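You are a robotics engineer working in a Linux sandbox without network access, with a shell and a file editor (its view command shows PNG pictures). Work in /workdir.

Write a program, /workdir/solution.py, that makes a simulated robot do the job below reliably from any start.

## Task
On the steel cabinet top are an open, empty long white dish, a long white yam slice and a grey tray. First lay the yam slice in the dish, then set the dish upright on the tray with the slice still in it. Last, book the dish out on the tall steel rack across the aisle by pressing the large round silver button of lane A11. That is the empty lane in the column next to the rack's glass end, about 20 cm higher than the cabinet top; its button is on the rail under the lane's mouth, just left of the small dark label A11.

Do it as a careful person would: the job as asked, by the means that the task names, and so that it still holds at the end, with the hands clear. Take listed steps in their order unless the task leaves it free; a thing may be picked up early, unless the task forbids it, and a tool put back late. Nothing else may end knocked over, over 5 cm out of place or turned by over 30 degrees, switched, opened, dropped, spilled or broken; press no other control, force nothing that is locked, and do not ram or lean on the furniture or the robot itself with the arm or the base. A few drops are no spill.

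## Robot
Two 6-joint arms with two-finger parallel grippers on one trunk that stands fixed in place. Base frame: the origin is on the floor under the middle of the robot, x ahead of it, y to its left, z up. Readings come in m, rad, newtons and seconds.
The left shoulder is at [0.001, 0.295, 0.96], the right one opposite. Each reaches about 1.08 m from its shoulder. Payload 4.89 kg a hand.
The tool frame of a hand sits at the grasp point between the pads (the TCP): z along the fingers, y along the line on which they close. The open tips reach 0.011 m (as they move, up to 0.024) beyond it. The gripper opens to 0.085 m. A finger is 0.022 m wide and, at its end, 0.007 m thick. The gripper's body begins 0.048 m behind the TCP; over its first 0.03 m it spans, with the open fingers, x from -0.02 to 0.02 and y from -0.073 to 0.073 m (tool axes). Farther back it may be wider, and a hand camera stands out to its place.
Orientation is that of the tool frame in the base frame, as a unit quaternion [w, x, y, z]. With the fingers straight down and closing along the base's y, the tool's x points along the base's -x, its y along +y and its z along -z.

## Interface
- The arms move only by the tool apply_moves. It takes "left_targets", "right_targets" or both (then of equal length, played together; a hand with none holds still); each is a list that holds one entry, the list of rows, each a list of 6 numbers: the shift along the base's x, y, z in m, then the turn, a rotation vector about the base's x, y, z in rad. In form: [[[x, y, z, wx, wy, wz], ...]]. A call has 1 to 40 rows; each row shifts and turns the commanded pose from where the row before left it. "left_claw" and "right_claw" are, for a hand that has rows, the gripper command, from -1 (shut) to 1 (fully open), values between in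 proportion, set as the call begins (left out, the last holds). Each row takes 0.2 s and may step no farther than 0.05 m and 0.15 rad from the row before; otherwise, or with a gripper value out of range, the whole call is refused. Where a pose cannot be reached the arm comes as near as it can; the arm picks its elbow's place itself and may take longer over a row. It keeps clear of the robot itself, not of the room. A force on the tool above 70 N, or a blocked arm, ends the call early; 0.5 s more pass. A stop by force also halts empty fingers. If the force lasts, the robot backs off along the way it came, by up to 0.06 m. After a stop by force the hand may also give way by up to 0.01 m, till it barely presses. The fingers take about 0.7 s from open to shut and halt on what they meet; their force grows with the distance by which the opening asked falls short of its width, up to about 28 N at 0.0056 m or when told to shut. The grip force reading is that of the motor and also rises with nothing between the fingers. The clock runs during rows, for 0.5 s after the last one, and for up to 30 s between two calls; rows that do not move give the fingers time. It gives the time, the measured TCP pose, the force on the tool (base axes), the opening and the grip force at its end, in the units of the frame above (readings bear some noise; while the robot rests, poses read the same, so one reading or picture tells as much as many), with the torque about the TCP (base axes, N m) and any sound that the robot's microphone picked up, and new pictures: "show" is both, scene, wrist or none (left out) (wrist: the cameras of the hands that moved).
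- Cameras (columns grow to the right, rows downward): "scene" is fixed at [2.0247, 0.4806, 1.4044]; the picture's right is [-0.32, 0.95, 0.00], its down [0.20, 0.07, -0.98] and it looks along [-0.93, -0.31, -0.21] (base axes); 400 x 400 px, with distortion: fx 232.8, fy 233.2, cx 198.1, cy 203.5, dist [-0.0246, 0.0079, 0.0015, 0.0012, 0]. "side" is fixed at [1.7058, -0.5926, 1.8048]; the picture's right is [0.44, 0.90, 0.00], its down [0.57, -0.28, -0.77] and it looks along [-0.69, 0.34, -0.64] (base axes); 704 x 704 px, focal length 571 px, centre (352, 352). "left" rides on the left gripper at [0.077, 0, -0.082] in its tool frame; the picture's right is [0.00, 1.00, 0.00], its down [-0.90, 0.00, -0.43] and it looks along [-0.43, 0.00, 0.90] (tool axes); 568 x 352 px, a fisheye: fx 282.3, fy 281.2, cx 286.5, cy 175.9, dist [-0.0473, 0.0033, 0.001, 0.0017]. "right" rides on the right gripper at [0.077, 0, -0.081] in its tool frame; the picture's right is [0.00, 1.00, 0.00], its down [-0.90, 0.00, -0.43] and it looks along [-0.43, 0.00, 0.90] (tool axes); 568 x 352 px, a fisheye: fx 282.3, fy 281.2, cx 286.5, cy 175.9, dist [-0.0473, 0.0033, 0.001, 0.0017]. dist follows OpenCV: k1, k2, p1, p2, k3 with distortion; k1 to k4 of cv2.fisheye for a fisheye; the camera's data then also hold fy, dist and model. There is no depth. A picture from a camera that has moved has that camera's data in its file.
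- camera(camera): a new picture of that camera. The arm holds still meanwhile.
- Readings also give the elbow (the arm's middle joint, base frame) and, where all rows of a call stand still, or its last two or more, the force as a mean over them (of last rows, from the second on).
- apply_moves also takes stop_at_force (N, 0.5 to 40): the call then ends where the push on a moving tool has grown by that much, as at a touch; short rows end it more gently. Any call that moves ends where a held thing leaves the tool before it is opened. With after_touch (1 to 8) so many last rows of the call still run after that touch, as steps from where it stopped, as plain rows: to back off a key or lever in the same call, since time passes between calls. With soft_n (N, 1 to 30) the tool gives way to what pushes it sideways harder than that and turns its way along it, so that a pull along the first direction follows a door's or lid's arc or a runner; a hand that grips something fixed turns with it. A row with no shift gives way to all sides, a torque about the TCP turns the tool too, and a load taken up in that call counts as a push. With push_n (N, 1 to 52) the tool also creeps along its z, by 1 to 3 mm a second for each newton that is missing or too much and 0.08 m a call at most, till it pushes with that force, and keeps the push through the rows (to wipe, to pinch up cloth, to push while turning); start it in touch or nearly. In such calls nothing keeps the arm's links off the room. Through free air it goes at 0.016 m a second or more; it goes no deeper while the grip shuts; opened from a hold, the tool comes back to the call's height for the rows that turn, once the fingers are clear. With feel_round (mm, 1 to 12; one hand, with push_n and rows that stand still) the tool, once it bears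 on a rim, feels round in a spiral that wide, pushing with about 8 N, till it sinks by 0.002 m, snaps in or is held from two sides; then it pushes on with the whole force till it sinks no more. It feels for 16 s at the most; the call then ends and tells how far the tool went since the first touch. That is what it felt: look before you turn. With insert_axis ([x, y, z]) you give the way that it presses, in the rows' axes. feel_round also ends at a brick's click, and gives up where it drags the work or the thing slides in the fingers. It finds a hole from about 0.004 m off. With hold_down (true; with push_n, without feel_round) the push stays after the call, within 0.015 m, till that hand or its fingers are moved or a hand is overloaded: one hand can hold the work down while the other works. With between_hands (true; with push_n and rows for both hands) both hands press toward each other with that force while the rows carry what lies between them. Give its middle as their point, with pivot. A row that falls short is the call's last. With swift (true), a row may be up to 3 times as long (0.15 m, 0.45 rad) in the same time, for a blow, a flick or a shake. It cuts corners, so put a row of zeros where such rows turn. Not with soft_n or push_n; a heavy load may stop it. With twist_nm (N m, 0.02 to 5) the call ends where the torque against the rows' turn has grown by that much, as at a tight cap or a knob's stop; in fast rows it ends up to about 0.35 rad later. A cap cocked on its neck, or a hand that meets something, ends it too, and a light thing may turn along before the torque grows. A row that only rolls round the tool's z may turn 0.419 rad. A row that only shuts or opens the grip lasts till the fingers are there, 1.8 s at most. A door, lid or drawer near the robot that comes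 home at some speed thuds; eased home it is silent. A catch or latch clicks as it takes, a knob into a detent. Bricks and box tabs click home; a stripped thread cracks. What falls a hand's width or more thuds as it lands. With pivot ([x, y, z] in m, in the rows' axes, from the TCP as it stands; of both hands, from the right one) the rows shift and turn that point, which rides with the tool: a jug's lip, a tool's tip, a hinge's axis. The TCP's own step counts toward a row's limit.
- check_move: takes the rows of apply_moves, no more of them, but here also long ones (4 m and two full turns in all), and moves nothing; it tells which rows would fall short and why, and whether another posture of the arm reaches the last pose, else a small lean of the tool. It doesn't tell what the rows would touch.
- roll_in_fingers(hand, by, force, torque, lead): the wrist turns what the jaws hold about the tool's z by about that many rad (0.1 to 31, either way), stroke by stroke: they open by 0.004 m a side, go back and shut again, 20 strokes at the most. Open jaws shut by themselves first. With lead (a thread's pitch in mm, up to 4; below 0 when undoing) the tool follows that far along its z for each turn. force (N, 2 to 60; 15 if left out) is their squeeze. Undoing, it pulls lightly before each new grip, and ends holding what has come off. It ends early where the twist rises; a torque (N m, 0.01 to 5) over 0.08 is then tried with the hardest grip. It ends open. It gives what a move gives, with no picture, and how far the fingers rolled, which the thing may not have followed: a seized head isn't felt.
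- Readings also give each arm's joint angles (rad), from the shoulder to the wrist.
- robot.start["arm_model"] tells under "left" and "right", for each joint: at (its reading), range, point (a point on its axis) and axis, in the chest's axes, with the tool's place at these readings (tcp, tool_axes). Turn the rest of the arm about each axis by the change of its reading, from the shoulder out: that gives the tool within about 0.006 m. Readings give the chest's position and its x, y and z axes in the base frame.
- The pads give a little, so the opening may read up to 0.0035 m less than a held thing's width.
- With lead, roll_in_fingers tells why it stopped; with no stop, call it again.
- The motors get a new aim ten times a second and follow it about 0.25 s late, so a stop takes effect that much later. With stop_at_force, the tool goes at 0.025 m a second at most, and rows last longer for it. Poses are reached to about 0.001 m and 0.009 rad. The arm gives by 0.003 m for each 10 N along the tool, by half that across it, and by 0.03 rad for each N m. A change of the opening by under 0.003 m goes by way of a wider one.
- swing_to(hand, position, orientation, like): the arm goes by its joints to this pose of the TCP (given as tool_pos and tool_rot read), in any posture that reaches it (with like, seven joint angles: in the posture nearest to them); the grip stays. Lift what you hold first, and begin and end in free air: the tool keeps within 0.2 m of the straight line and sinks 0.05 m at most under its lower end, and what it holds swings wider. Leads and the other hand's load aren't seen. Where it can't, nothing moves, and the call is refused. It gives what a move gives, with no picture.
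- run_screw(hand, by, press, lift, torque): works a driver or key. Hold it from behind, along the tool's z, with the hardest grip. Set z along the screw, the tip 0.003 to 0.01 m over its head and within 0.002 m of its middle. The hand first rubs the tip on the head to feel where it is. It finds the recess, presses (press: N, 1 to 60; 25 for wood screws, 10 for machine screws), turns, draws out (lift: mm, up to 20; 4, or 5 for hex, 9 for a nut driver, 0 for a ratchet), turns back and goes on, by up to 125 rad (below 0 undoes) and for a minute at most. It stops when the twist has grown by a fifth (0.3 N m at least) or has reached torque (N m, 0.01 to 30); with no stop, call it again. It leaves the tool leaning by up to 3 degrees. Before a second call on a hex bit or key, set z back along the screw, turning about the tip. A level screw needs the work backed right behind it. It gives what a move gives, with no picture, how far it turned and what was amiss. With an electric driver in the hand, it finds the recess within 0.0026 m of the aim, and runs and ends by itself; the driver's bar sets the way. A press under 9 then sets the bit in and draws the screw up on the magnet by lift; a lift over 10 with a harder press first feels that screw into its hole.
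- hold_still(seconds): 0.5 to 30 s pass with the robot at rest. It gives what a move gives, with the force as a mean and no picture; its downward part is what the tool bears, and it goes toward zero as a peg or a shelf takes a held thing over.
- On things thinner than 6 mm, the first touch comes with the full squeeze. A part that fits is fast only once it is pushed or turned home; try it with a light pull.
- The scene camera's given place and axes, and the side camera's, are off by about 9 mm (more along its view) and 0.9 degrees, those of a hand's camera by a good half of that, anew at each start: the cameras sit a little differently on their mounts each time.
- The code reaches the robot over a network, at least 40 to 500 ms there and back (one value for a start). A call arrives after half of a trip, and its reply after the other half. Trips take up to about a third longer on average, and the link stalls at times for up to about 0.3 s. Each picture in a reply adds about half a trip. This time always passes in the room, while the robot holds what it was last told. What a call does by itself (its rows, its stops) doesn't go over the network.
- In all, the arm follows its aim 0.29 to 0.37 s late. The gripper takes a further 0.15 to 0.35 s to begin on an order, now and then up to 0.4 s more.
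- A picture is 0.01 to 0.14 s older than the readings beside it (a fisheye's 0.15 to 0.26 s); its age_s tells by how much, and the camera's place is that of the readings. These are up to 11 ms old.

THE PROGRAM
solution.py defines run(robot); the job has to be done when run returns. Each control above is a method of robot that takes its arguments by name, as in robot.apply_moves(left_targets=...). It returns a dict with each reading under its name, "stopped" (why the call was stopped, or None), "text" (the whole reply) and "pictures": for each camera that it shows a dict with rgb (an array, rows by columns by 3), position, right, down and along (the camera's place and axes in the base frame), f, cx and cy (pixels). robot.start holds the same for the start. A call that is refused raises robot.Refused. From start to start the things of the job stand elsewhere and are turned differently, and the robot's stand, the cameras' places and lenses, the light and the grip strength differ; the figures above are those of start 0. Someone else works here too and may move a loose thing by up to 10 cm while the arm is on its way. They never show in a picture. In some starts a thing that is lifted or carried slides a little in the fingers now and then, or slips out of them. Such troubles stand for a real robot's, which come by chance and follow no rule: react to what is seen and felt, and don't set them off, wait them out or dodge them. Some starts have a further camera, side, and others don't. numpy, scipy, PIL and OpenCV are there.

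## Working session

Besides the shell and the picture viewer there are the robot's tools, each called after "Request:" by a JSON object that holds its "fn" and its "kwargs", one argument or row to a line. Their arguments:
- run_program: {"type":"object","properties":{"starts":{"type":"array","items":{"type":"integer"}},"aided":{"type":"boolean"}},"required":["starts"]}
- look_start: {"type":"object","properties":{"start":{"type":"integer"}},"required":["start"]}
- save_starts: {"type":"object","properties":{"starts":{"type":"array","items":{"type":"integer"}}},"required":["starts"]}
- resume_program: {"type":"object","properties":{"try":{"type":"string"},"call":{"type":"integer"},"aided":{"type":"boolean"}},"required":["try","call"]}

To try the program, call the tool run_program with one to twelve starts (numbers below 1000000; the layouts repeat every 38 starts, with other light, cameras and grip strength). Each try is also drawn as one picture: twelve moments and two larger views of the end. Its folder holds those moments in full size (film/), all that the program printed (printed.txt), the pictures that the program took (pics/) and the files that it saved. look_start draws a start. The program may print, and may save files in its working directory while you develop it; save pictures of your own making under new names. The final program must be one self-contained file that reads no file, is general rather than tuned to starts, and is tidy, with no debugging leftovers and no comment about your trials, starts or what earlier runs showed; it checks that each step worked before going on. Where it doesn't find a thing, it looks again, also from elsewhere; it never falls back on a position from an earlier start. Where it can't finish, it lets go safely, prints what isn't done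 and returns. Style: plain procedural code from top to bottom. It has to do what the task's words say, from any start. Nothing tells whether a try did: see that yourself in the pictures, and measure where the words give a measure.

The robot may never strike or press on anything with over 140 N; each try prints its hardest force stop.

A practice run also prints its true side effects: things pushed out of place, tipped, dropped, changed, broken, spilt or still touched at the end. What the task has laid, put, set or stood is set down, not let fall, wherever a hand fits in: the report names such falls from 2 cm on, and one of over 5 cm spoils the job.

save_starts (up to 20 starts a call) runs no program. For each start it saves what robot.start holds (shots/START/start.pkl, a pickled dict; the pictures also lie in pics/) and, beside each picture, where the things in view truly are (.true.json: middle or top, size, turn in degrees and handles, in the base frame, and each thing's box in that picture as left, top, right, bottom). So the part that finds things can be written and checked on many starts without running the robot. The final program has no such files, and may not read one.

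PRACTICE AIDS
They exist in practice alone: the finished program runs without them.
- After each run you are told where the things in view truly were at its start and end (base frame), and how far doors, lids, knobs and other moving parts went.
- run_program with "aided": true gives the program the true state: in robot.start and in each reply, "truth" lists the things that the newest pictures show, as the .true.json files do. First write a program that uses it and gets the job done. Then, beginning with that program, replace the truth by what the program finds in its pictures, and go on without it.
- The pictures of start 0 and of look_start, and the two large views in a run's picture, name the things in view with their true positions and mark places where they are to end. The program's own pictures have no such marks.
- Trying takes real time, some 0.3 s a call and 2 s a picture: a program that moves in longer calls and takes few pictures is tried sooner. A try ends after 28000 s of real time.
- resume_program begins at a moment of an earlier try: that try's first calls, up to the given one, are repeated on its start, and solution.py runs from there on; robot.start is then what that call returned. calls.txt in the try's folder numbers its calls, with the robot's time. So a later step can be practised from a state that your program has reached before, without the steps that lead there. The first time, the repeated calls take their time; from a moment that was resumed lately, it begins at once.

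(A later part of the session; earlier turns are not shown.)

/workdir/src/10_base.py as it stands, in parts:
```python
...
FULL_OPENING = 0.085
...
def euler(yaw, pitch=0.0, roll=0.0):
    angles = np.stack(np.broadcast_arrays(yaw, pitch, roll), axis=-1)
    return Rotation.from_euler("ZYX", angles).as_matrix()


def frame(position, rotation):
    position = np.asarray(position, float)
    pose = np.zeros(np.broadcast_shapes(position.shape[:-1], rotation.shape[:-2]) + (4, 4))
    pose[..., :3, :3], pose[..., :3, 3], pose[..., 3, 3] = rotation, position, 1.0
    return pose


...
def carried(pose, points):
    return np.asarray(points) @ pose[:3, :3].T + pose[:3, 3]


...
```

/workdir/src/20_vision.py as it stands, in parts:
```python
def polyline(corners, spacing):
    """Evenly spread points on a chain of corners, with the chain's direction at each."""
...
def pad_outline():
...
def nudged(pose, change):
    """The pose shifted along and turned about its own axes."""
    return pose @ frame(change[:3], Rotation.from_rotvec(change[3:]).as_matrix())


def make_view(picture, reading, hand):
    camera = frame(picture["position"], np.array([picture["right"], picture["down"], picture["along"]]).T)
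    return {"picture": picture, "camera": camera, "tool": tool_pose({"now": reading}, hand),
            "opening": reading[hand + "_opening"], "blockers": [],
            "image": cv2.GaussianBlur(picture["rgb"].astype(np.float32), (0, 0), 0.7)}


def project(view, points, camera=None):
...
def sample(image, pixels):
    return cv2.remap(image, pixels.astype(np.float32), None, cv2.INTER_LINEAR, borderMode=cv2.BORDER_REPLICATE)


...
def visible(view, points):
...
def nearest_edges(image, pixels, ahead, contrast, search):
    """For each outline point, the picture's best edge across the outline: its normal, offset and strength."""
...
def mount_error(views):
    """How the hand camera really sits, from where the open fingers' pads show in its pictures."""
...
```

```bash
cd /workdir && cat src/20_vision.py; echo ------; cat t.py; echo -----; cat vis0.py; echo ----; cat sheet.py
```

```text
def polyline(corners, spacing):
    """Evenly spread points on a chain of corners, with the chain's direction at each."""
    corners = np.asarray(corners, float)
    run_length = np.r_[0, np.cumsum(np.linalg.norm(np.diff(corners, axis=0), axis=1))]
    count = max(2, round(run_length[-1] / spacing))
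    at = (np.arange(count) + 0.5) * run_length[-1] / count
    points = np.stack([np.interp(at, run_length, column) for column in corners.T], axis=1)
    return np.c_[points, unit(np.diff(corners, axis=0))[np.searchsorted(run_length, at) - 1]]


def rounded_outline(length, width, radius, height, spacing):
    angles = np.concatenate([np.linspace(0, np.pi / 2, 9) + k * np.pi / 2 for k in range(4)])
    centres = np.repeat([[1, 1], [-1, 1], [-1, -1], [1, -1]], 9, axis=0) * [length / 2 - radius, width / 2 - radius]
    corners = np.c_[centres + radius * np.c_[np.cos(angles), np.sin(angles)], np.full(36, height)]
    return polyline(np.r_[corners, corners[:1]], spacing)


def slice_outline():
    x = np.linspace(0.0915, -0.0915, 13)
    arc = np.c_[x, 0.0228 - 0.0205 * (x / 0.0915) ** 2]
    corners = np.r_[arc, [[-0.0915, -0.019], [0, -0.0255], [0.0915, -0.019]], arc[:1]]
    return polyline(np.c_[corners, np.full(len(corners), 0.024)], 0.004)


def pad_outline():
    inner, tip = FULL_OPENING / 2, 0.0085
    chains = [[[0.011, inner + 0.006, tip], [0.011, inner + 0.001, tip]],
              [[0.009, inner, tip], [-0.008, inner, tip]],
              [[-0.011, inner, tip - 0.004], [-0.011, inner, tip - 0.032]]]
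    one = np.concatenate([polyline(chain, spacing) for chain, spacing in zip(chains, (0.0005, 0.0015, 0.0025))])
    return np.r_[one, one * [1, -1, 1, -1, 1, -1]]


THINGS = {
    "slice": {"size": (0.186, 0.051, 0.024), "outline": slice_outline(), "contrast": 1, "turns": 360},
    "dish": {"size": (0.295, 0.098, 0.036), "outline": rounded_outline(0.295, 0.098, 0.024, 0.035, 0.006), "contrast": 0, "turns": 180},
    "tray": {"size": (0.38, 0.27, 0.02), "outline": rounded_outline(0.38, 0.27, 0.025, 0.019, 0.01), "contrast": 0, "turns": 180},
}


def nudged(pose, change):
    """The pose shifted along and turned about its own axes."""
    return pose @ frame(change[:3], Rotation.from_rotvec(change[3:]).as_matrix())


def make_view(picture, reading, hand):
    camera = frame(picture["position"], np.array([picture["right"], picture["down"], picture["along"]]).T)
    return {"picture": picture, "camera": camera, "tool": tool_pose({"now": reading}, hand),
            "opening": reading[hand + "_opening"], "blockers": [],
            "image": cv2.GaussianBlur(picture["rgb"].astype(np.float32), (0, 0), 0.7)}


def project(view, points, camera=None):
    picture, camera = view["picture"], view["camera"] if camera is None else camera
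    ray = (points - camera[:3, 3]) @ camera[:3, :3]
    radius = np.hypot(ray[..., 0], ray[..., 1]) + 1e-12
    angle = np.arctan2(radius, ray[..., 2])
    bent = angle * np.polyval(np.r_[picture["dist"][::-1], 1], np.minimum(angle, 1.3) ** 2)
    return ray[..., :2] * (bent / radius)[..., None] * [picture["f"], picture["fy"]] + [picture["cx"], picture["cy"]]


def sample(image, pixels):
    return cv2.remap(image, pixels.astype(np.float32), None, cv2.INTER_LINEAR, borderMode=cv2.BORDER_REPLICATE)


def crossing(view, points, pose, axis, level):
    """Where the sight lines to the points cross a plane of the pose's frame, and whether that is before them."""
    eye = (view["camera"][:3, 3] - pose[:3, 3]) @ pose[:3, :3]
    ray = (points - view["camera"][:3, 3]) @ pose[:3, :3]
    share = (level - eye[axis]) / (ray[..., axis] + 1e-12)
    return eye + share[..., None] * ray, (share > 0) & (share < 1)


def visible(view, points):
    picture, pixels = view["picture"], project(view, points)
    height, width = picture["rgb"].shape[:2]
    seen = (pixels > 4).all(axis=-1) & (pixels < [width - 5, height - 5]).all(axis=-1)
    seen &= np.hypot(pixels[..., 0] - picture["cx"], pixels[..., 1] - picture["cy"]) < 0.96 * picture["f"]
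    inner, tip = view["opening"] / 2, 0.025 - 0.014 * (view["opening"] / FULL_OPENING) ** 2
    for level in (0.012, -0.012):
        hit, before = crossing(view, points, view["tool"], 0, level)
        side, depth = np.abs(hit[..., 1]) - inner, tip - hit[..., 2]
        finger = (side > -0.002) & (depth > -0.002) & (side < 0.011 + 0.8 * np.maximum(depth - 0.012, 0))
        seen &= ~(before & (finger | (depth > 0.05)))
    for name, pose in view["blockers"]:
        length, width, height = THINGS[name]["size"]
        for level in (0.0, height):
            hit, before = crossing(view, points, pose, 2, level)
            seen &= ~(before & (np.abs(hit[..., 0]) < length / 2 + 0.002) & (np.abs(hit[..., 1]) < width / 2 + 0.002))
    return seen


def nearest_edges(image, pixels, ahead, contrast, search):
    """For each outline point, the picture's best edge across the outline: its normal, offset and strength."""
    tangent = unit(ahead - pixels)
    normal = tangent[:, ::-1] * [1, -1]
    steps = np.arange(-search - 1, search + 1.1, 0.5)
    line = pixels[:, None] + steps[:, None] * normal[:, None]
    profile = sum(sample(image, line + k * tangent[:, None]) for k in (-1.5, 0, 1.5)) / 3
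    slope = profile[:, 2:] - profile[:, :-2]
    strength = np.sqrt(np.mean(slope ** 2, axis=-1))
    if contrast:
        strength *= contrast * slope.sum(axis=-1) > 0
    peak = (strength[:, 1:-1] >= strength[:, :-2]) & (strength[:, 1:-1] > strength[:, 2:])
    best = 1 + np.argmax(peak * np.sqrt(strength[:, 1:-1]) * np.exp(-0.5 * (steps[2:-2] / search) ** 2), axis=1)
    before, at, after = (strength[np.arange(len(best)), best + k] for k in (-1, 0, 1))
    fraction = np.clip(0.5 * (after - before) / (2 * at - before - after + 1e-6), -0.5, 0.5)
    return normal, steps[best + 1] + 0.5 * fraction, at * peak.any(axis=1)


def fit_edges(images, pixels_of, usable, contrast, spread, searches):
    """Fits the parameters of pixels_of so that its outlines lie on the pictures' edges; spread is their prior."""
    scaled = np.zeros(len(spread))
    for search in searches:
        matches = []
        for image, (pixels, ahead), mask in zip(images, pixels_of(scaled * spread), usable(scaled * spread)):
            normal, offset, strength = nearest_edges(image, pixels, ahead, contrast, search)
            matches.append((normal, pixels + offset[:, None] * normal, mask * np.clip(strength / 6, 0, 1), offset, strength, mask))

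        def misfit(trial):
            gaps = [weight * np.sum((pixels - edge) * normal, axis=1)
                    for (pixels, _), (normal, edge, weight, *_) in zip(pixels_of(trial * spread), matches)]
            gaps = np.concatenate(gaps) / max(0.7, search / 4)
            return np.r_[np.sign(gaps) * np.sqrt(np.log1p(gaps ** 2)), trial]

        scaled = least_squares(misfit, scaled, max_nfev=6, diff_step=None).x
    offset, strength, mask = (np.concatenate([match[k] for match in matches]) for k in (3, 4, 5))
    on_edge = mask & (np.abs(offset) < 1.3) & (strength > 2.5)
    return scaled * spread, on_edge.reshape(len(images), -1), mask.reshape(len(images), -1)


def mount_error(views):
    """How the hand camera really sits, from where the open fingers' pads show in its pictures."""
    view, outline = views[0], pad_outline()
    image = np.mean([v["image"] for v in views], axis=0)
    tool = view["camera"] @ np.linalg.inv(np.mean([np.linalg.inv(v["tool"]) @ v["camera"] for v in views], axis=0))
    points = carried(tool, np.r_[outline[:, :3], outline[:, :3] + 0.0005 * outline[:, 3:]])
    spread = np.array([0.003, 0.003, 0.004, 0.005, 0.005, 0.005])
    results = []
    for first in grid([-0.005, 0, 0.005], [-0.005, 0, 0.005], [0], [0], [0], [0]).T:
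        change, on_edge, _ = fit_edges(
            [image], lambda c: [np.split(project(view, points, nudged(view["camera"], first + c)), 2)],
            lambda c: [np.ones(len(outline), bool)], PADC, spread, (12, 8, 4, 2, 2))
        results.append((on_edge.mean(), first + change))
    return max(results, key=lambda result: result[0])
------
import numpy as np; np.set_printoptions(precision=2,suppress=True,linewidth=200)
exec(open('src/10_base.py').read()); exec(open('src/20_vision.py').read())
import pickle,glob,time
PADC=1
ims=[];A=[]
for f in sorted(glob.glob('runs/006*/log.pkl')):
    L=pickle.load(open(f,'rb'))
    for h,tags in (('right',('start','survey')),('left',('start','rack far'))):
        V=[make_view(l['pic'],l['r'],h) for l in L if l['cam']==h and l['tag'] in tags]
        t=time.time(); s,c=mount_error(V); s1,c1=mount_error(V[:1]); print(f[5:16],h,round(s,2),c*1000,round(s1,2),(c1-c)[:3]*1000,round(time.time()-t,1)); A.append(c)
        im=np.mean([v['picture']['rgb'] for v in V],0).astype(np.uint8); k=4
        im=cv2.resize(im,None,fx=k,fy=k,interpolation=cv2.INTER_CUBIC)
        for u in project(V[0],carried(V[0]['tool'],pad_outline()[:,:3]),nudged(V[0]['camera'],c)): cv2.circle(im,(int((u[0]+.5)*k),int((u[1]+.5)*k)),1,(255,0,0),-1)
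        ims.append(np.hstack([im[210*k:335*k,150*k:210*k],im[210*k:335*k,365*k:425*k]]))
print(np.mean(A,0)*1000,np.std(A,0)*1000)
cv2.imwrite('v/a.png',np.vstack([np.hstack(ims[i:i+3]) for i in (0,3)])[...,::-1])
-----
import numpy as np, cv2, pickle
def project(pic,P):
    d=(np.asarray(P)-pic['position'])@np.array([pic['right'],pic['down'],pic['along']]).T
    r=np.hypot(d[...,0],d[...,1])+1e-12; th=np.arctan2(r,d[...,2]); k=pic['dist']; t2=th*th
    s=th*(1+t2*(k[0]+t2*(k[1]+t2*(k[2]+t2*k[3]))))/r
    return np.stack([pic['f']*s*d[...,0]+pic['cx'],pic['fy']*s*d[...,1]+pic['cy']],-1)
def rect(pic,o,u,v,hu,hv,res):
    a=np.arange(-hu,hu+1e-9,res); b=np.arange(-hv,hv+1e-9,res)
    P=np.array(o)+a[None,:,None]*np.array(u)+b[:,None,None]*np.array(v)
    m=project(pic,P).astype(np.float32)
    return cv2.remap(pic['rgb'],m[...,0],m[...,1],cv2.INTER_CUBIC)
def grid(im,res,step=0.01):
    im=im.copy(); h,w=im.shape[:2]; n=step/res
    for i in range(-60,61):
        for j in range(-60,61):
            x=int(round((w-1)/2+i*n)); y=int(round((h-1)/2+j*n))
            if 0<=x<w and 0<=y<h: cv2.circle(im,(x,y),2 if i%5==0 and j%5==0 else 0 if (i and j) else 1,(255,0,0),-1)
    return im
def save(n,im): cv2.imwrite(n,im[...,::-1])
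from scipy.spatial.transform import Rotation as Rot
def pose(r,h):
    w,x,y,z=r[h+'_tool_rot']
    return np.array(r[h+'_tool_pos']),Rot.from_quat([x,y,z,w]).as_matrix()
----
import sys
from PIL import Image, ImageDraw
def sheet(files,out,cols,w):
    ims=[Image.open(f).convert('RGB') for f in files]
    h=int(w*ims[0].height/ims[0].width)
    rows=(len(ims)+cols-1)//cols
    S=Image.new('RGB',(cols*w,rows*h))
    for i,(im,f) in enumerate(zip(ims,files)):
        t=im.resize((w,h),Image.LANCZOS); ImageDraw.Draw(t).text((2,2),f[-40:],fill=(255,255,0)); S.paste(t,((i%cols)*w,(i//cols)*h))
    S.save(out)
if __name__=='__main__':
    sheet(sys.argv[4:],sys.argv[1],int(sys.argv[2]),int(sys.argv[3]))
```

```bash
cd /workdir && sed -i 's/^PADC=1/PADC=-1/' t.py && python3 t.py
```

```text
006_start38 right 0.67 [ 1.99  6.19 -2.74  1.35  5.15  1.72] 0.78 [-0.48 -0.27  0.09] 1.0
006_start38 left 0.83 [-7.17 -1.19 -0.02 -1.1   0.67  0.27] 0.66 [ 0.4  -0.07  0.43] 1.0
006_start40 right 0.66 [-4.18  1.97  3.22 -0.51  1.7  -1.77] 0.66 [-0.42  0.13  0.04] 1.0
006_start40 left 0.64 [-3.59  0.46 -6.37  2.12  2.74  0.85] 0.78 [ 3.36  2.59 10.19] 1.0
006_start46 right 0.66 [ 1.35  4.03 -6.02  0.37  4.63  5.32] 0.66 [ 0.24 -0.33  0.12] 1.0
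006_start46 left 0.94 [ 2.25  4.3   4.98  0.11 -0.73  0.54] 0.69 [-0.67 -2.56 -0.51] 1.0
006_start49 right 0.66 [-1.48  1.17 -5.83  1.88 -0.84  0.42] 0.67 [ 0.19 -0.15  0.03] 1.0
006_start49 left 0.86 [ 3.79 -4.12 -4.03  0.77 -5.22 -6.41] 0.78 [-3.6   4.44  9.65] 1.0
006_start53 right 0.7 [-5.02 -1.04 -6.18 -0.04  2.78 12.32] 0.73 [-0.7   0.79 -1.59] 1.1
006_start53 left 0.73 [ 3.29  1.42  4.66 -0.71  1.06 -1.84] 0.7 [0.56 0.62 0.06] 1.1
006_start55 right 0.67 [ 0.95 -2.61  2.45  1.01  2.96 -1.53] 0.66 [ 1.   -0.76 -1.95] 1.0
006_start55 left 0.75 [-0.49 -0.08 -5.23  1.35  0.93  9.34] 0.73 [-1.24 -0.73 -2.5 ] 1.1
006_start62 right 0.66 [ 3.13 -6.22 -5.    1.8   5.84  5.83] 0.69 [0.76 2.51 1.09] 1.1
006_start62 left 0.7 [-0.42 -4.51 -3.3   2.32  0.54 -0.59] 0.69 [-0.4  -2.89 -0.25] 1.1
006_start63 right 0.72 [ 2.98 -0.92 -0.08  1.68  4.38  6.66] 0.66 [-0.02 -1.17 -0.36] 1.1
006_start63 left 0.84 [-4.01 -0.99  4.52 -1.85  0.71  8.71] 0.81 [ 0.09  0.79 -0.14] 1.2
006_start66 right 0.69 [ 3.08  1.48 -4.31  2.81 -4.42  2.66] 0.73 [ 0.03  0.42 -0.02] 1.1
006_start66 left 0.86 [-0.72 -1.56 -4.1  -0.07 -6.31 -2.52] 0.83 [-0.84  2.28  0.31] 1.1
006_start67 right 0.67 [ 3.89  3.13  4.24 -0.73 -1.35 -8.27] 0.7 [-4.24 -1.28 -9.68] 1.1
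006_start67 left 0.81 [ 1.    3.08 -2.01 -2.61  0.71  1.38] 0.67 [-0.62 -0.31  0.08] 1.2
006_start73 right 0.66 [-2.83  0.12  0.99 -1.06  2.05  6.66] 0.67 [ 0.31 -0.16 -0.06] 1.2
006_start73 left 0.86 [ 4.3   1.86  2.97 -0.02  5.54 10.27] 0.67 [-0.   -1.79  0.18] 1.2
006_start74 right 0.81 [ 1.9   1.12 -6.1   0.56 -6.16  3.14] 0.78 [-1.18  1.86  0.04] 1.1
006_start74 left 0.69 [-0.95 -1.64 -7.33 -1.14  1.34  2.87] 0.97 [ 0.39 -1.58 -0.44] 1.1
[ 0.13  0.23 -1.69  0.34  0.78  2.33] [3.15 2.87 4.13 1.38 3.43 4.99]
```

View /workdir/v/a.png

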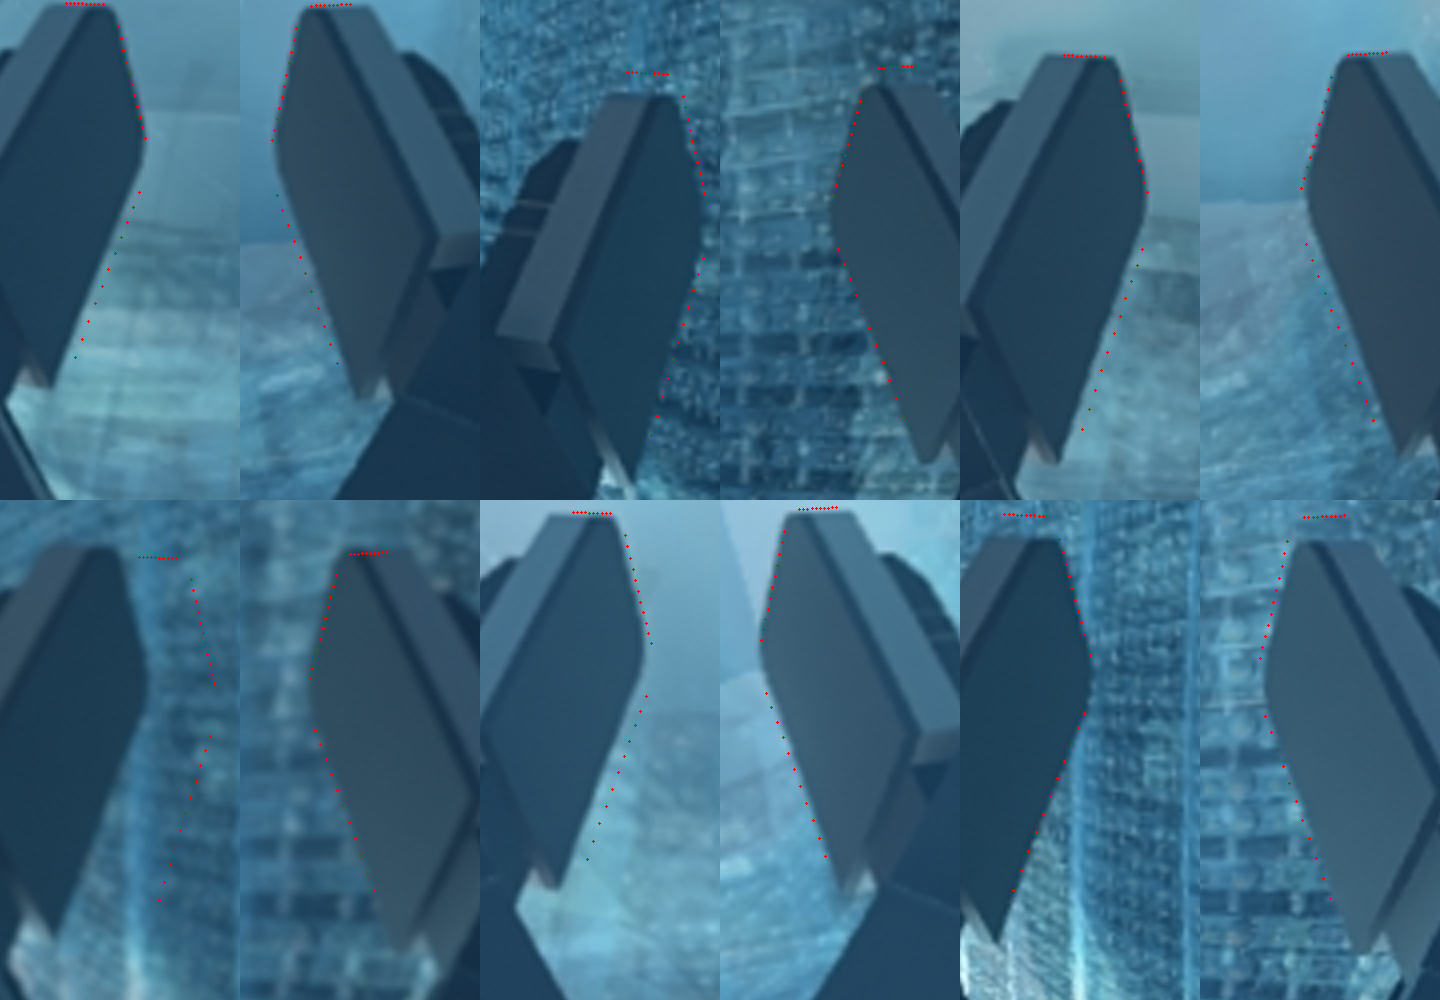

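```bash
cd /workdir && cat > dev.py <<'EOF'
import numpy as np; np.set_printoptions(precision=2,suppress=True,linewidth=200)
import pickle,glob,time,sys,os
for _f in sorted(glob.glob('/workdir/src/[0-9]*.py')): exec(compile(open(_f).read(),_f,'exec'))
NAMES={'slice':'yam slice','dish':'long dish','tray':'service tray'}
def truth_pose(l,name):
    for t in l['truth']:
        if t['name']==NAMES[name] and t['centre'][2]<1.06 and 'yaw' in t:
            return frame([t['centre'][0],t['centre'][1],t['centre'][2]-t['size'][2]/2],euler(np.radians(t['yaw'])))
def logs(pat='runs/006*'):
    for f in sorted(glob.glob(pat+'/log.pkl')): yield f.split('/')[1],pickle.load(open(f,'rb'))
def draw(view,pts,k=2,im=None,col=(255,0,0),mask=None,cam=None):
    if im is None: im=cv2.resize(view['picture']['rgb'],None,fx=k,fy=k,interpolation=cv2.INTER_CUBIC)
    for i,u in enumerate(project(view,pts,cam)):
        if abs(u).max()<5000: cv2.circle(im,(int((u[0]+.5)*k),int((u[1]+.5)*k)),1,col if mask is None or mask[i] else (0,0,255),-1)
    return im
def save(n,im): cv2.imwrite(n,np.ascontiguousarray(im[...,::-1]))
EOF
cat > t.py <<'EOF'
exec(open('dev.py').read())
out={}
for name,L in logs():
    items=[]
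    for l in L:
        if l['cam']=='right' and l['tag'] in ('survey','look slice','look tray','look dish','final'):
            v=make_view(l['pic'],l['r'],'right')
            for n in ('dish','tray'):
                p=truth_pose(l,n)
                if p is None: continue
                o=THINGS[n]['outline']; pts=carried(p,np.r_[o[:,:3],o[:,:3]+0.0005*o[:,3:]])
                m=visible(v,pts[:len(o)])
                if m.sum()>20: items.append((v,n,p,m))
    def pix(c):
        r=[]
        for v,n,p,m in items:
            o=THINGS[n]['outline'].copy()
            nrm=np.c_[o[:,4],-o[:,3],0*o[:,3]]
            k=6 if n=='dish' else 9
            o[:,:3]+=nrm*[c[k],c[k+1],0]+[0,0,c[k+2]]
            o=o[m]
            r.append(np.split(project(v,carried(p,np.r_[o[:,:3],o[:,:3]+0.0005*o[:,3:]]),nudged(v['camera'],c[:6])),2))
        return r
    spread=np.array([.003]*3+[.006]*3+[.0005]*6)
    scaled=np.zeros(12)
    images=[i[0]['image'] for i in items]
    for search in (10,8,6,4,3,2,2):
        M=[]
        for im,(px,ah) in zip(images,pix(scaled*spread)):
            nr,off,st=nearest_edges(im,px,ah,0,search); M.append((nr,px+off[:,None]*nr,np.clip(st/6,0,1),off))
        def f(t):
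            g=np.concatenate([w*np.sum((px-e)*nr,1) for (px,_),(nr,e,w,_) in zip(pix(t*spread),M)])/max(.7,search/4)
            return np.r_[np.sign(g)*np.sqrt(np.log1p(g*g)),t]
        scaled=least_squares(f,scaled,max_nfev=5).x
    c=scaled*spread; off=np.concatenate([m[3] for m in M])
    print(name,c*1000,np.mean(abs(off)<1).round(2),np.median(abs(off)).round(2)); out[name]=c
pickle.dump(out,open('mount_true.pkl','wb'))
EOF
time python3 t.py
```

```text
006_start38 [  4.02   5.26  -0.06 -11.11  -7.47   3.69   0.2    0.22   0.    -0.06  -0.62  -0.07] 0.86 0.25
006_start40 [-3.13  2.35  5.63 -4.75 -6.74 -0.79  0.41  0.1  -0.25 -0.26 -0.82 -0.25] 0.82 0.36
006_start46 [ 3.81  3.75 -2.82 -7.58 -2.65  5.13  0.15  0.26 -0.2  -0.55 -0.93 -0.08] 0.86 0.29
006_start49 [-0.94  3.59 -3.1   0.17  5.5  -2.07  0.12 -1.85 -0.18 -1.9  -0.97  1.2 ] 0.9 0.28
006_start53 [-0.41  3.69  7.    9.79  1.63 -4.99  0.29  0.23 -0.12 -1.39  1.26  1.27] 0.8 0.36
006_start55 [ 1.53 -2.68  3.23 -2.9   2.72 -0.92  0.24  0.22 -0.03  0.33 -0.74  0.19] 0.86 0.27
006_start62 [ 4.21 -5.44 -2.29 -2.91  2.8   3.84  0.08  0.07  0.25  0.1  -1.2   0.55] 0.87 0.3
006_start63 [ 3.42 -0.25  1.7   5.1   3.11 -7.93  0.02 -0.2   0.78  0.07 -0.3   0.92] 0.84 0.34
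006_start66 [ 2.73  2.84 -2.71  3.3   6.32  2.27  0.05  0.47  0.67 -1.07 -0.61 -0.17] 0.82 0.35
006_start67 [  3.56   4.86   6.89   2.36   4.06 -11.16   0.28   0.02   0.14  -0.34  -0.24   0.18] 0.88 0.26
006_start73 [-2.45  2.01  3.91 -2.97 -0.97  6.76  0.04  0.17  0.09 -0.9  -0.19  0.49] 0.9 0.29
006_start74 [-0.1   1.19 -4.37 -8.46 12.5   2.15  0.38  0.44  0.42 -0.84 -1.02 -1.38] 0.88 0.33
real	0m21.615s
user	0m41.852s
sys	0m0.236s
```

```bash
cd /workdir && cat > t.py <<'EOF'
exec(open('dev.py').read())
C=pickle.load(open('mount_true.pkl','rb'))
ims=[]
for name,L in logs():
    V=[make_view(l['pic'],l['r'],'right') for l in L if l['cam']=='right' and l['tag'] in ('survey','look slice','look tray','look dish','final')]
    im=np.mean([v['picture']['rgb'] for v in V],0).astype(np.float32)
    v=V[0]; cam=nudged(v['camera'],C[name][:6])
    print(name,(np.linalg.inv(v['tool'])@v['camera'])[:3].ravel()*1000,v['opening'])
    row=[]
    for s in (-1,1):
        x,z=np.meshgrid(np.arange(0.02,-0.02,-0.0002),np.arange(0.02,-0.036,-0.0002),indexing='ij')
        P=np.stack([x,0*x+s*0.0425,z],-1).transpose(1,0,2)
        r=sample(im,project(v,carried(v['tool'],P),cam)); r=np.clip((r-r.min())*255/(r.max()-r.min()),0,255).astype(np.uint8).copy()
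        cv2.rectangle(r,(45,50),(155,238),(255,0,0),1)
        row.append(r)
    ims.append(np.hstack(row))
save('v/a.png',np.vstack([np.hstack(ims[i:i+4]) for i in (0,4,8)]))
EOF
time python3 t.py
```

```text
006_start38 [   2.24 -902.93 -429.74   77.69  999.99    1.95    1.47    0.06   -0.57 -429.72  902.91  -81.72] 0.0851
006_start40 [  -1.01 -902.85 -430.07   77.9  1000.03    0.46   -3.16    0.74    3.05 -429.99  902.74  -81.46] 0.0854
006_start46 [  -0.05 -902.36 -431.03   76.38 1000.     -0.59    0.95    0.81   -1.09 -431.11  902.32  -81.27] 0.0851
006_start49 [  -2.05 -902.17 -431.47   76.72  999.98   -2.14   -0.23    0.91   -0.73 -431.44  902.18  -81.55] 0.0852
006_start53 [   2.58 -903.22 -429.16   77.36 1000.      1.83    2.04   -0.64   -1.15 -429.25  903.25  -81.57] 0.0851
006_start55 [  -0.56 -903.1  -429.41   77.51  999.96   -1.14    1.09   -0.39   -1.51 -429.39  903.1   -81.74] 0.085
006_start62 [   0.84 -903.36 -428.89   76.28 1000.02    1.43   -1.04   -0.07    1.51 -428.84  903.32  -81.44] 0.0853
006_start63 [   1.59 -901.42 -432.93   77.94 1000.05    0.71    2.3    -0.89   -1.82 -432.95  901.37  -81.56] 0.0851
006_start66 [   1.46 -902.72 -430.26   77.56  999.99    0.32    2.72   -0.55   -2.31 -430.2   902.7   -81.79] 0.0853
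006_start67 [  -1.37 -902.15 -431.48   76.37  999.97   -0.98   -1.33   -0.36    0.7  -431.55  902.15  -81.34] 0.0852
006_start73 [   0.17 -903.41 -428.84   76.9  1000.06    0.96   -1.69    0.67    1.93 -428.85  903.41  -81.32] 0.0852
006_start74 [  -0.8  -903.12 -429.4    76.63  999.95   -0.1    -1.59   -0.09    1.45 -429.41  903.16  -81.22] 0.0853
real	0m1.126s
user	0m1.161s
sys	0m0.199s
```

View /workdir/v/a.png

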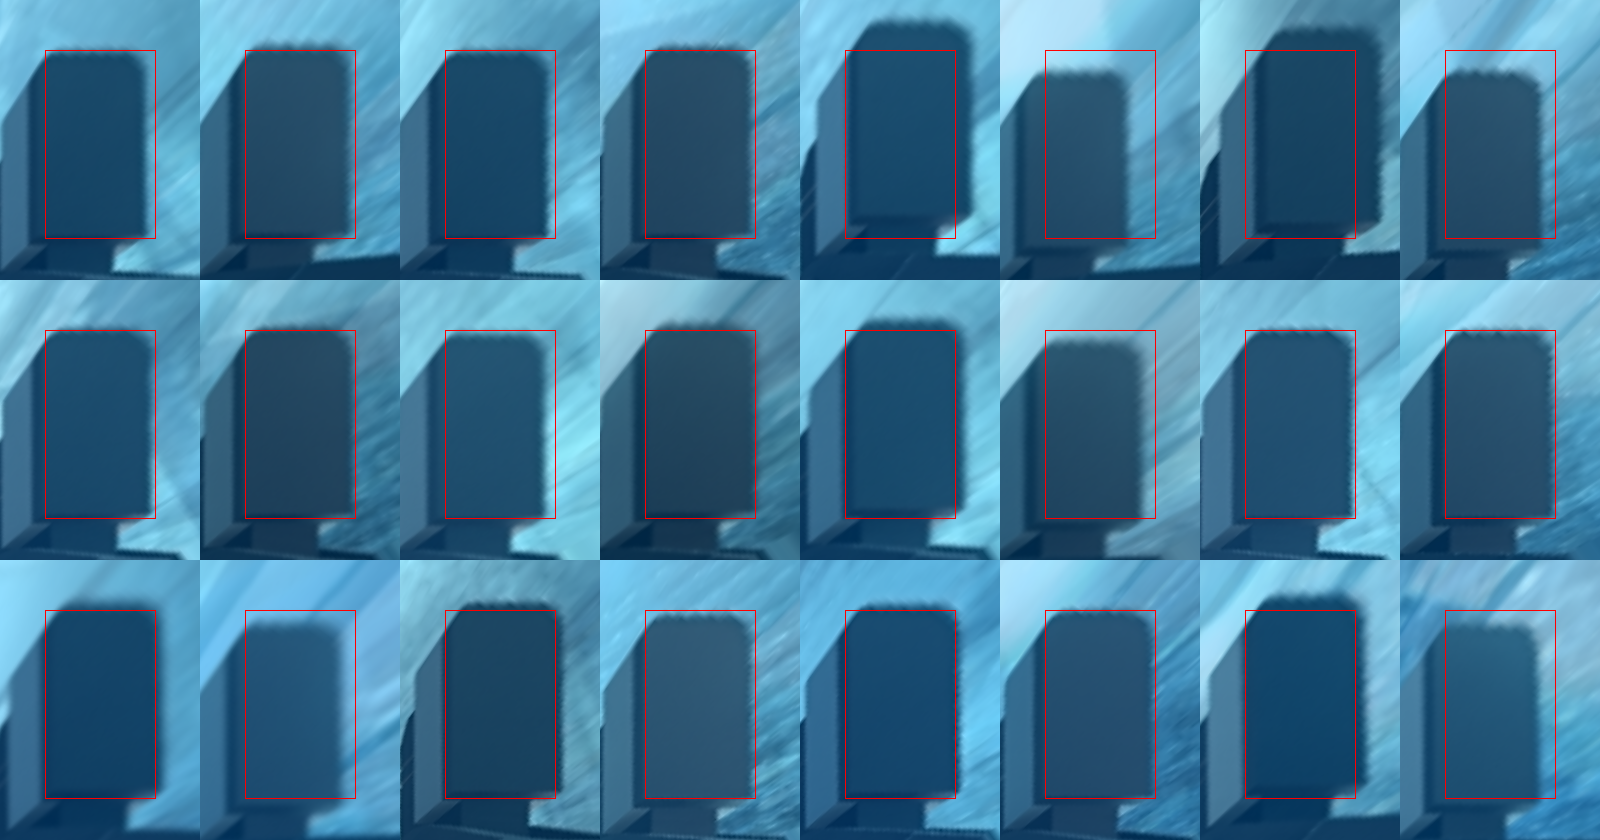

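```bash
cd /workdir && python3 - <<'EOF'
s=open('src/20_vision.py').read()
a=s.index('def pad_outline'); b=s.index('THINGS = {')
s=s[:a]+'''def pad_outline():
    """The edges of the two open pads that the hand camera sees against the room, in the tool's frame."""
    inner, angles = FULL_OPENING / 2, np.radians(np.r_[np.linspace(36, 90, 4), np.linspace(90, 180, 6)])
    x = np.repeat([0.0065, -0.0065], [4, 6]) + 0.0045 * np.cos(angles)
    face = np.r_[np.c_[x, np.full(10, inner), 0.0055 + 0.0045 * np.sin(angles)], [[-0.011, inner, -0.025]]]
    one = np.r_[polyline([face[0] + [0, 0.0065, 0], face[0] + [0, 0.001, 0]], 0.0004), polyline(face, 0.0018)]
    return np.r_[one, one * [1, -1, 1, -1, 1, -1]]


'''+s[b:]
s=s.replace('PADC','-1')
open('src/20_vision.py','w').write(s)
EOF
cat > t.py <<'EOF'
exec(open('dev.py').read())
C=pickle.load(open('mount_true.pkl','rb'))
ims=[];A=[]
for name,L in logs():
    T=np.array([(np.linalg.inv(v['tool'])@v['camera'])[:3,3] for v in [make_view(l['pic'],l['r'],'right') for l in L if l['cam']=='right']])
    for h,tags in (('right',('start','survey')),('left',('start','rack far'))):
        V=[make_view(l['pic'],l['r'],h) for l in L if l['cam']==h and l['tag'] in tags]
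        t=time.time(); s,c=mount_error(V); s1,c1=mount_error(V[:1]); print(name,h,round(s,2),c*1000,round(s1,2),(c1-c)[:3]*1000,round(time.time()-t,1),(c-C[name][:6])*1000 if h=='right' else T.std(0)*1000); A.append(c)
        im=np.mean([v['picture']['rgb'] for v in V],0).astype(np.uint8); k=4
        im=cv2.resize(im,None,fx=k,fy=k,interpolation=cv2.INTER_CUBIC)
        for u in project(V[0],carried(V[0]['tool'],pad_outline()[:,:3]),nudged(V[0]['camera'],c)): cv2.circle(im,(int((u[0]+.5)*k),int((u[1]+.5)*k)),1,(255,0,0),-1)
        ims.append(np.hstack([im[210*k:335*k,150*k:210*k],im[210*k:335*k,365*k:425*k]]))
print(np.mean(A,0)*1000,np.std(A,0)*1000)
cv2.imwrite('v/a.png',np.vstack([np.hstack(ims[i:i+3]) for i in (0,3)])[...,::-1])
EOF
time python3 t.py
```

```text
006_start38 right 1.0 [ 2.91  7.2  -0.35 -0.95 -0.87  1.64] 0.88 [-0.05 -0.26 -0.12] 1.1 [-1.11  1.94 -0.29 10.15  6.6  -2.05]
006_start38 left 0.99 [-7.1  -2.04  1.36  1.73  0.78  2.26] 0.74 [0.63 0.15 0.45] 1.0 [0.45 0.56 0.24]
006_start40 right 1.0 [-3.42  3.4   5.71 -0.3  -3.56 -1.42] 1.0 [-0.25 -0.03 -0.03] 1.0 [-0.29  1.04  0.07  4.45  3.18 -0.62]
006_start40 left 0.95 [ 0.57  3.69  5.76  2.86 -1.03 -3.58] 0.92 [1.01 0.7  0.34] 1.1 [0.66 0.62 0.18]
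006_start46 right 1.0 [ 2.07  5.18 -3.57 -0.47  0.04  4.84] 1.0 [ 0.44 -0.22  0.12] 1.1 [-1.74  1.43 -0.75  7.12  2.69 -0.29]
006_start46 left 0.99 [ 1.84  3.48  6.44  2.1   1.61 -2.98] 0.94 [-0.09 -0.02  0.61] 1.1 [0.16 0.44 0.21]
006_start49 right 1.0 [-1.97  2.08 -3.51 -1.35  2.2  -0.11] 0.9 [ 0.27 -0.22 -0.19] 1.0 [-1.02 -1.51 -0.4  -1.52 -3.31  1.97]
006_start49 left 1.0 [-0.24 -0.92  6.61  1.58 -1.2  -5.99] 0.88 [-0.19  0.43  0.5 ] 1.1 [0.37 0.23 0.16]
006_start53 right 1.0 [-0.75  3.78  7.53  3.36  0.63 -5.61] 1.0 [ 0.19 -0.03  0.  ] 1.1 [-0.34  0.09  0.53 -6.42 -1.   -0.62]
006_start53 left 0.98 [ 2.58  2.43  6.78  2.16  7.84 11.83] 1.0 [0.7  0.65 0.06] 1.0 [0.45 0.58 0.13]
006_start55 right 1.0 [ 1.88 -1.43  3.42  1.19  1.22 -1.22] 1.0 [ 0.1  -0.27 -0.26] 1.0 [ 0.35  1.25  0.19  4.09 -1.51 -0.3 ]
006_start55 left 0.95 [ -1.65  -0.41  -5.32  -0.21  -0.86 -11.39] 0.89 [ 0.86  0.57 -0.39] 1.2 [0.63 0.51 0.18]
006_start62 right 1.0 [ 3.69 -4.95 -2.56  0.22  2.44  5.19] 1.0 [0.17 0.29 0.18] 1.3 [-0.52  0.49 -0.27  3.13 -0.36  1.35]
006_start62 left 0.95 [-0.48 -5.4  -1.74  3.36  0.97 -0.94] 0.98 [-0.14 -0.14  0.97] 1.2 [0.47 0.45 0.33]
006_start63 right 1.0 [ 2.95 -0.33  2.17  1.67  1.95 -8.63] 1.0 [-0.38  0.02 -0.01] 1.1 [-0.47 -0.08  0.47 -3.43 -1.15 -0.7 ]
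006_start63 left 0.94 [-4.21 -1.8   5.95  2.3   1.7   7.18] 0.89 [ 0.5   0.72 -0.07] 1.1 [0.61 0.66 0.2 ]
006_start66 right 1.0 [ 1.57  2.53 -1.77  0.11  5.3   2.66] 1.0 [-0.07  0.24 -0.26] 1.1 [-1.16 -0.31  0.94 -3.19 -1.02  0.39]
006_start66 left 0.93 [-2.32 -0.27 -2.05 -0.26  2.65 -2.21] 0.82 [ 0.75  0.33 -0.12] 1.1 [0.41 0.34 0.21]
006_start67 right 1.0 [ 3.65  4.82  6.77  2.24  0.63 -8.76] 1.0 [0.15 0.16 0.18] 1.1 [ 0.1  -0.04 -0.11 -0.12 -3.43  2.4 ]
006_start67 left 0.94 [ 0.63  1.69 -0.46 -0.86  2.13 -3.9 ] 0.86 [-0.37  0.21 -0.  ] 1.1 [0.29 0.15 0.14]
006_start73 right 1.0 [-2.54  1.65  3.54 -0.28  0.04  7.2 ] 1.0 [ 0.25 -0.15 -0.04] 1.1 [-0.09 -0.36 -0.37  2.69  1.01  0.44]
006_start73 left 0.95 [ 4.77  0.89  4.57  0.99  2.91 14.02] 0.91 [-0.63 -0.03  0.48] 1.1 [0.19 0.37 0.17]
006_start74 right 0.99 [ 0.05  2.15 -4.23 -1.23  5.12  4.07] 0.86 [-0.28 -0.12 -0.19] 1.1 [ 0.16  0.96  0.14  7.23 -7.38  1.91]
006_start74 left 0.82 [-1.16 -2.19 -5.83  2.37  2.78  2.47] 0.89 [ 0.07 -1.11 -1.02] 1.2 [0.29 0.63 0.2 ]
[0.14 1.05 1.47 0.93 1.48 0.28] [2.8  3.05 4.36 1.46 2.34 6.19]
real	0m28.029s
user	0m27.704s
sys	0m0.656s
```

```bash
cd /workdir && cat >> dev.py <<'EOF'
def calibrated(name,L,h):
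    fn=f'/workdir/v/cal_{name}_{h}.pkl'
    if not os.path.exists(fn):
        pickle.dump(mount_error([make_view(l['pic'],l['r'],h) for l in L if l['cam']==h and l['tag'] in ('start','survey','rack far')])[1],open(fn,'wb'))
    c=pickle.load(open(fn,'rb')); out=[]
    for l in L:
        if l['cam']==h:
            v=make_view(l['pic'],l['r'],h); v['camera']=nudged(v['camera'],c); v['tag']=l['tag']; v['truth']=l['truth']; v['r']=l['r']; out.append(v)
    return out
EOF
cat > t.py <<'EOF'
exec(open('dev.py').read())
ims=[]
for name,L in logs():
    V=[v for v in calibrated(name,L,'right') if v['tag']=='survey']
    x,y=np.meshgrid(np.arange(1.3,0.0,-0.003),np.arange(0.05,-1.2,-0.003),indexing='ij')
    P=np.stack([x,y,0*x+0.964],-1)
    S=[];W=[]
    for v in V:
        S.append(sample(v['image'],project(v,P))); W.append(visible(v,P))
    S=np.array(S);W=np.array(W)[...,None]
    ims.append(((S*W).sum(0)/np.maximum(W.sum(0),1)).astype(np.uint8))
save('v/a.png',np.vstack([np.hstack(ims[i:i+4]) for i in (0,4,8)]))
EOF
time python3 t.py
```

```text
real	0m15.135s
user	0m14.820s
sys	0m0.734s
```

View /workdir/v/a.png

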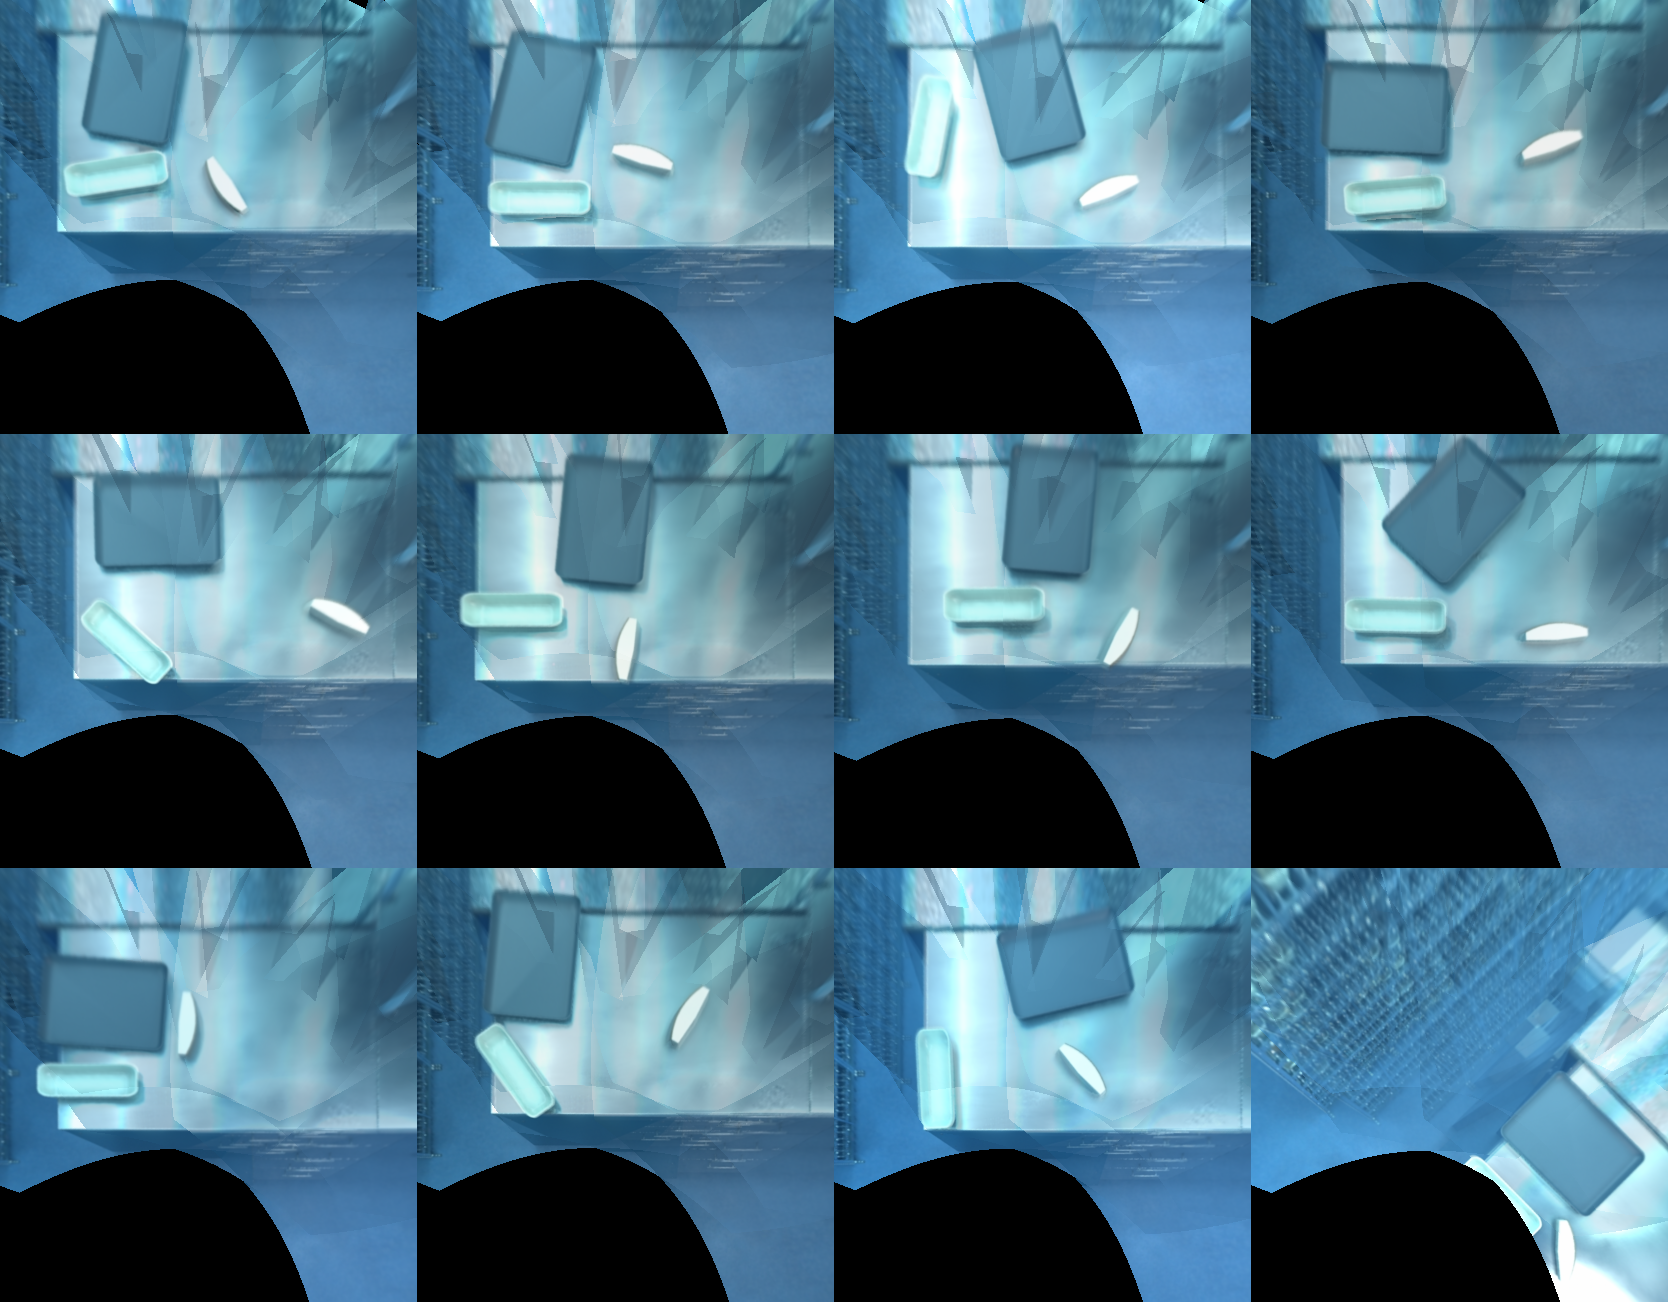

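```bash
cd /workdir && cat > t.py <<'EOF'
exec(open('dev.py').read())
ims=[]
for name,L in list(logs())[:4]:
    V=calibrated(name,L,'right')
    row=[]
    for tag,n,hx,hy,res in (('hover slice','slice',0.11,0.045,0.0004),('look dish','dish',0.165,0.0675,0.0006),('look tray','tray',0.22,0.16,0.0008)):
        v=[v for v in V if v['tag']==tag][-1]; p=truth_pose(v,n); o=THINGS[n]['outline']
        x,y=np.meshgrid(np.arange(-275,275)*res,np.arange(200,-200,-1)*res)
        im=sample(v['picture']['rgb'].astype(np.float32),project(v,carried(p,np.stack([x,y,0*x+o[0,2]],-1)))).astype(np.uint8)
        for q in o: cv2.circle(im,(int(round(275+q[0]/res)),int(round(200-q[1]/res))),1,(255,0,0),-1)
        row.append(im)
    ims.append(np.hstack(row))
save('v/a.png',np.vstack(ims))
EOF
time python3 t.py
```

```text
real	0m2.311s
user	0m1.840s
sys	0m0.733s
```

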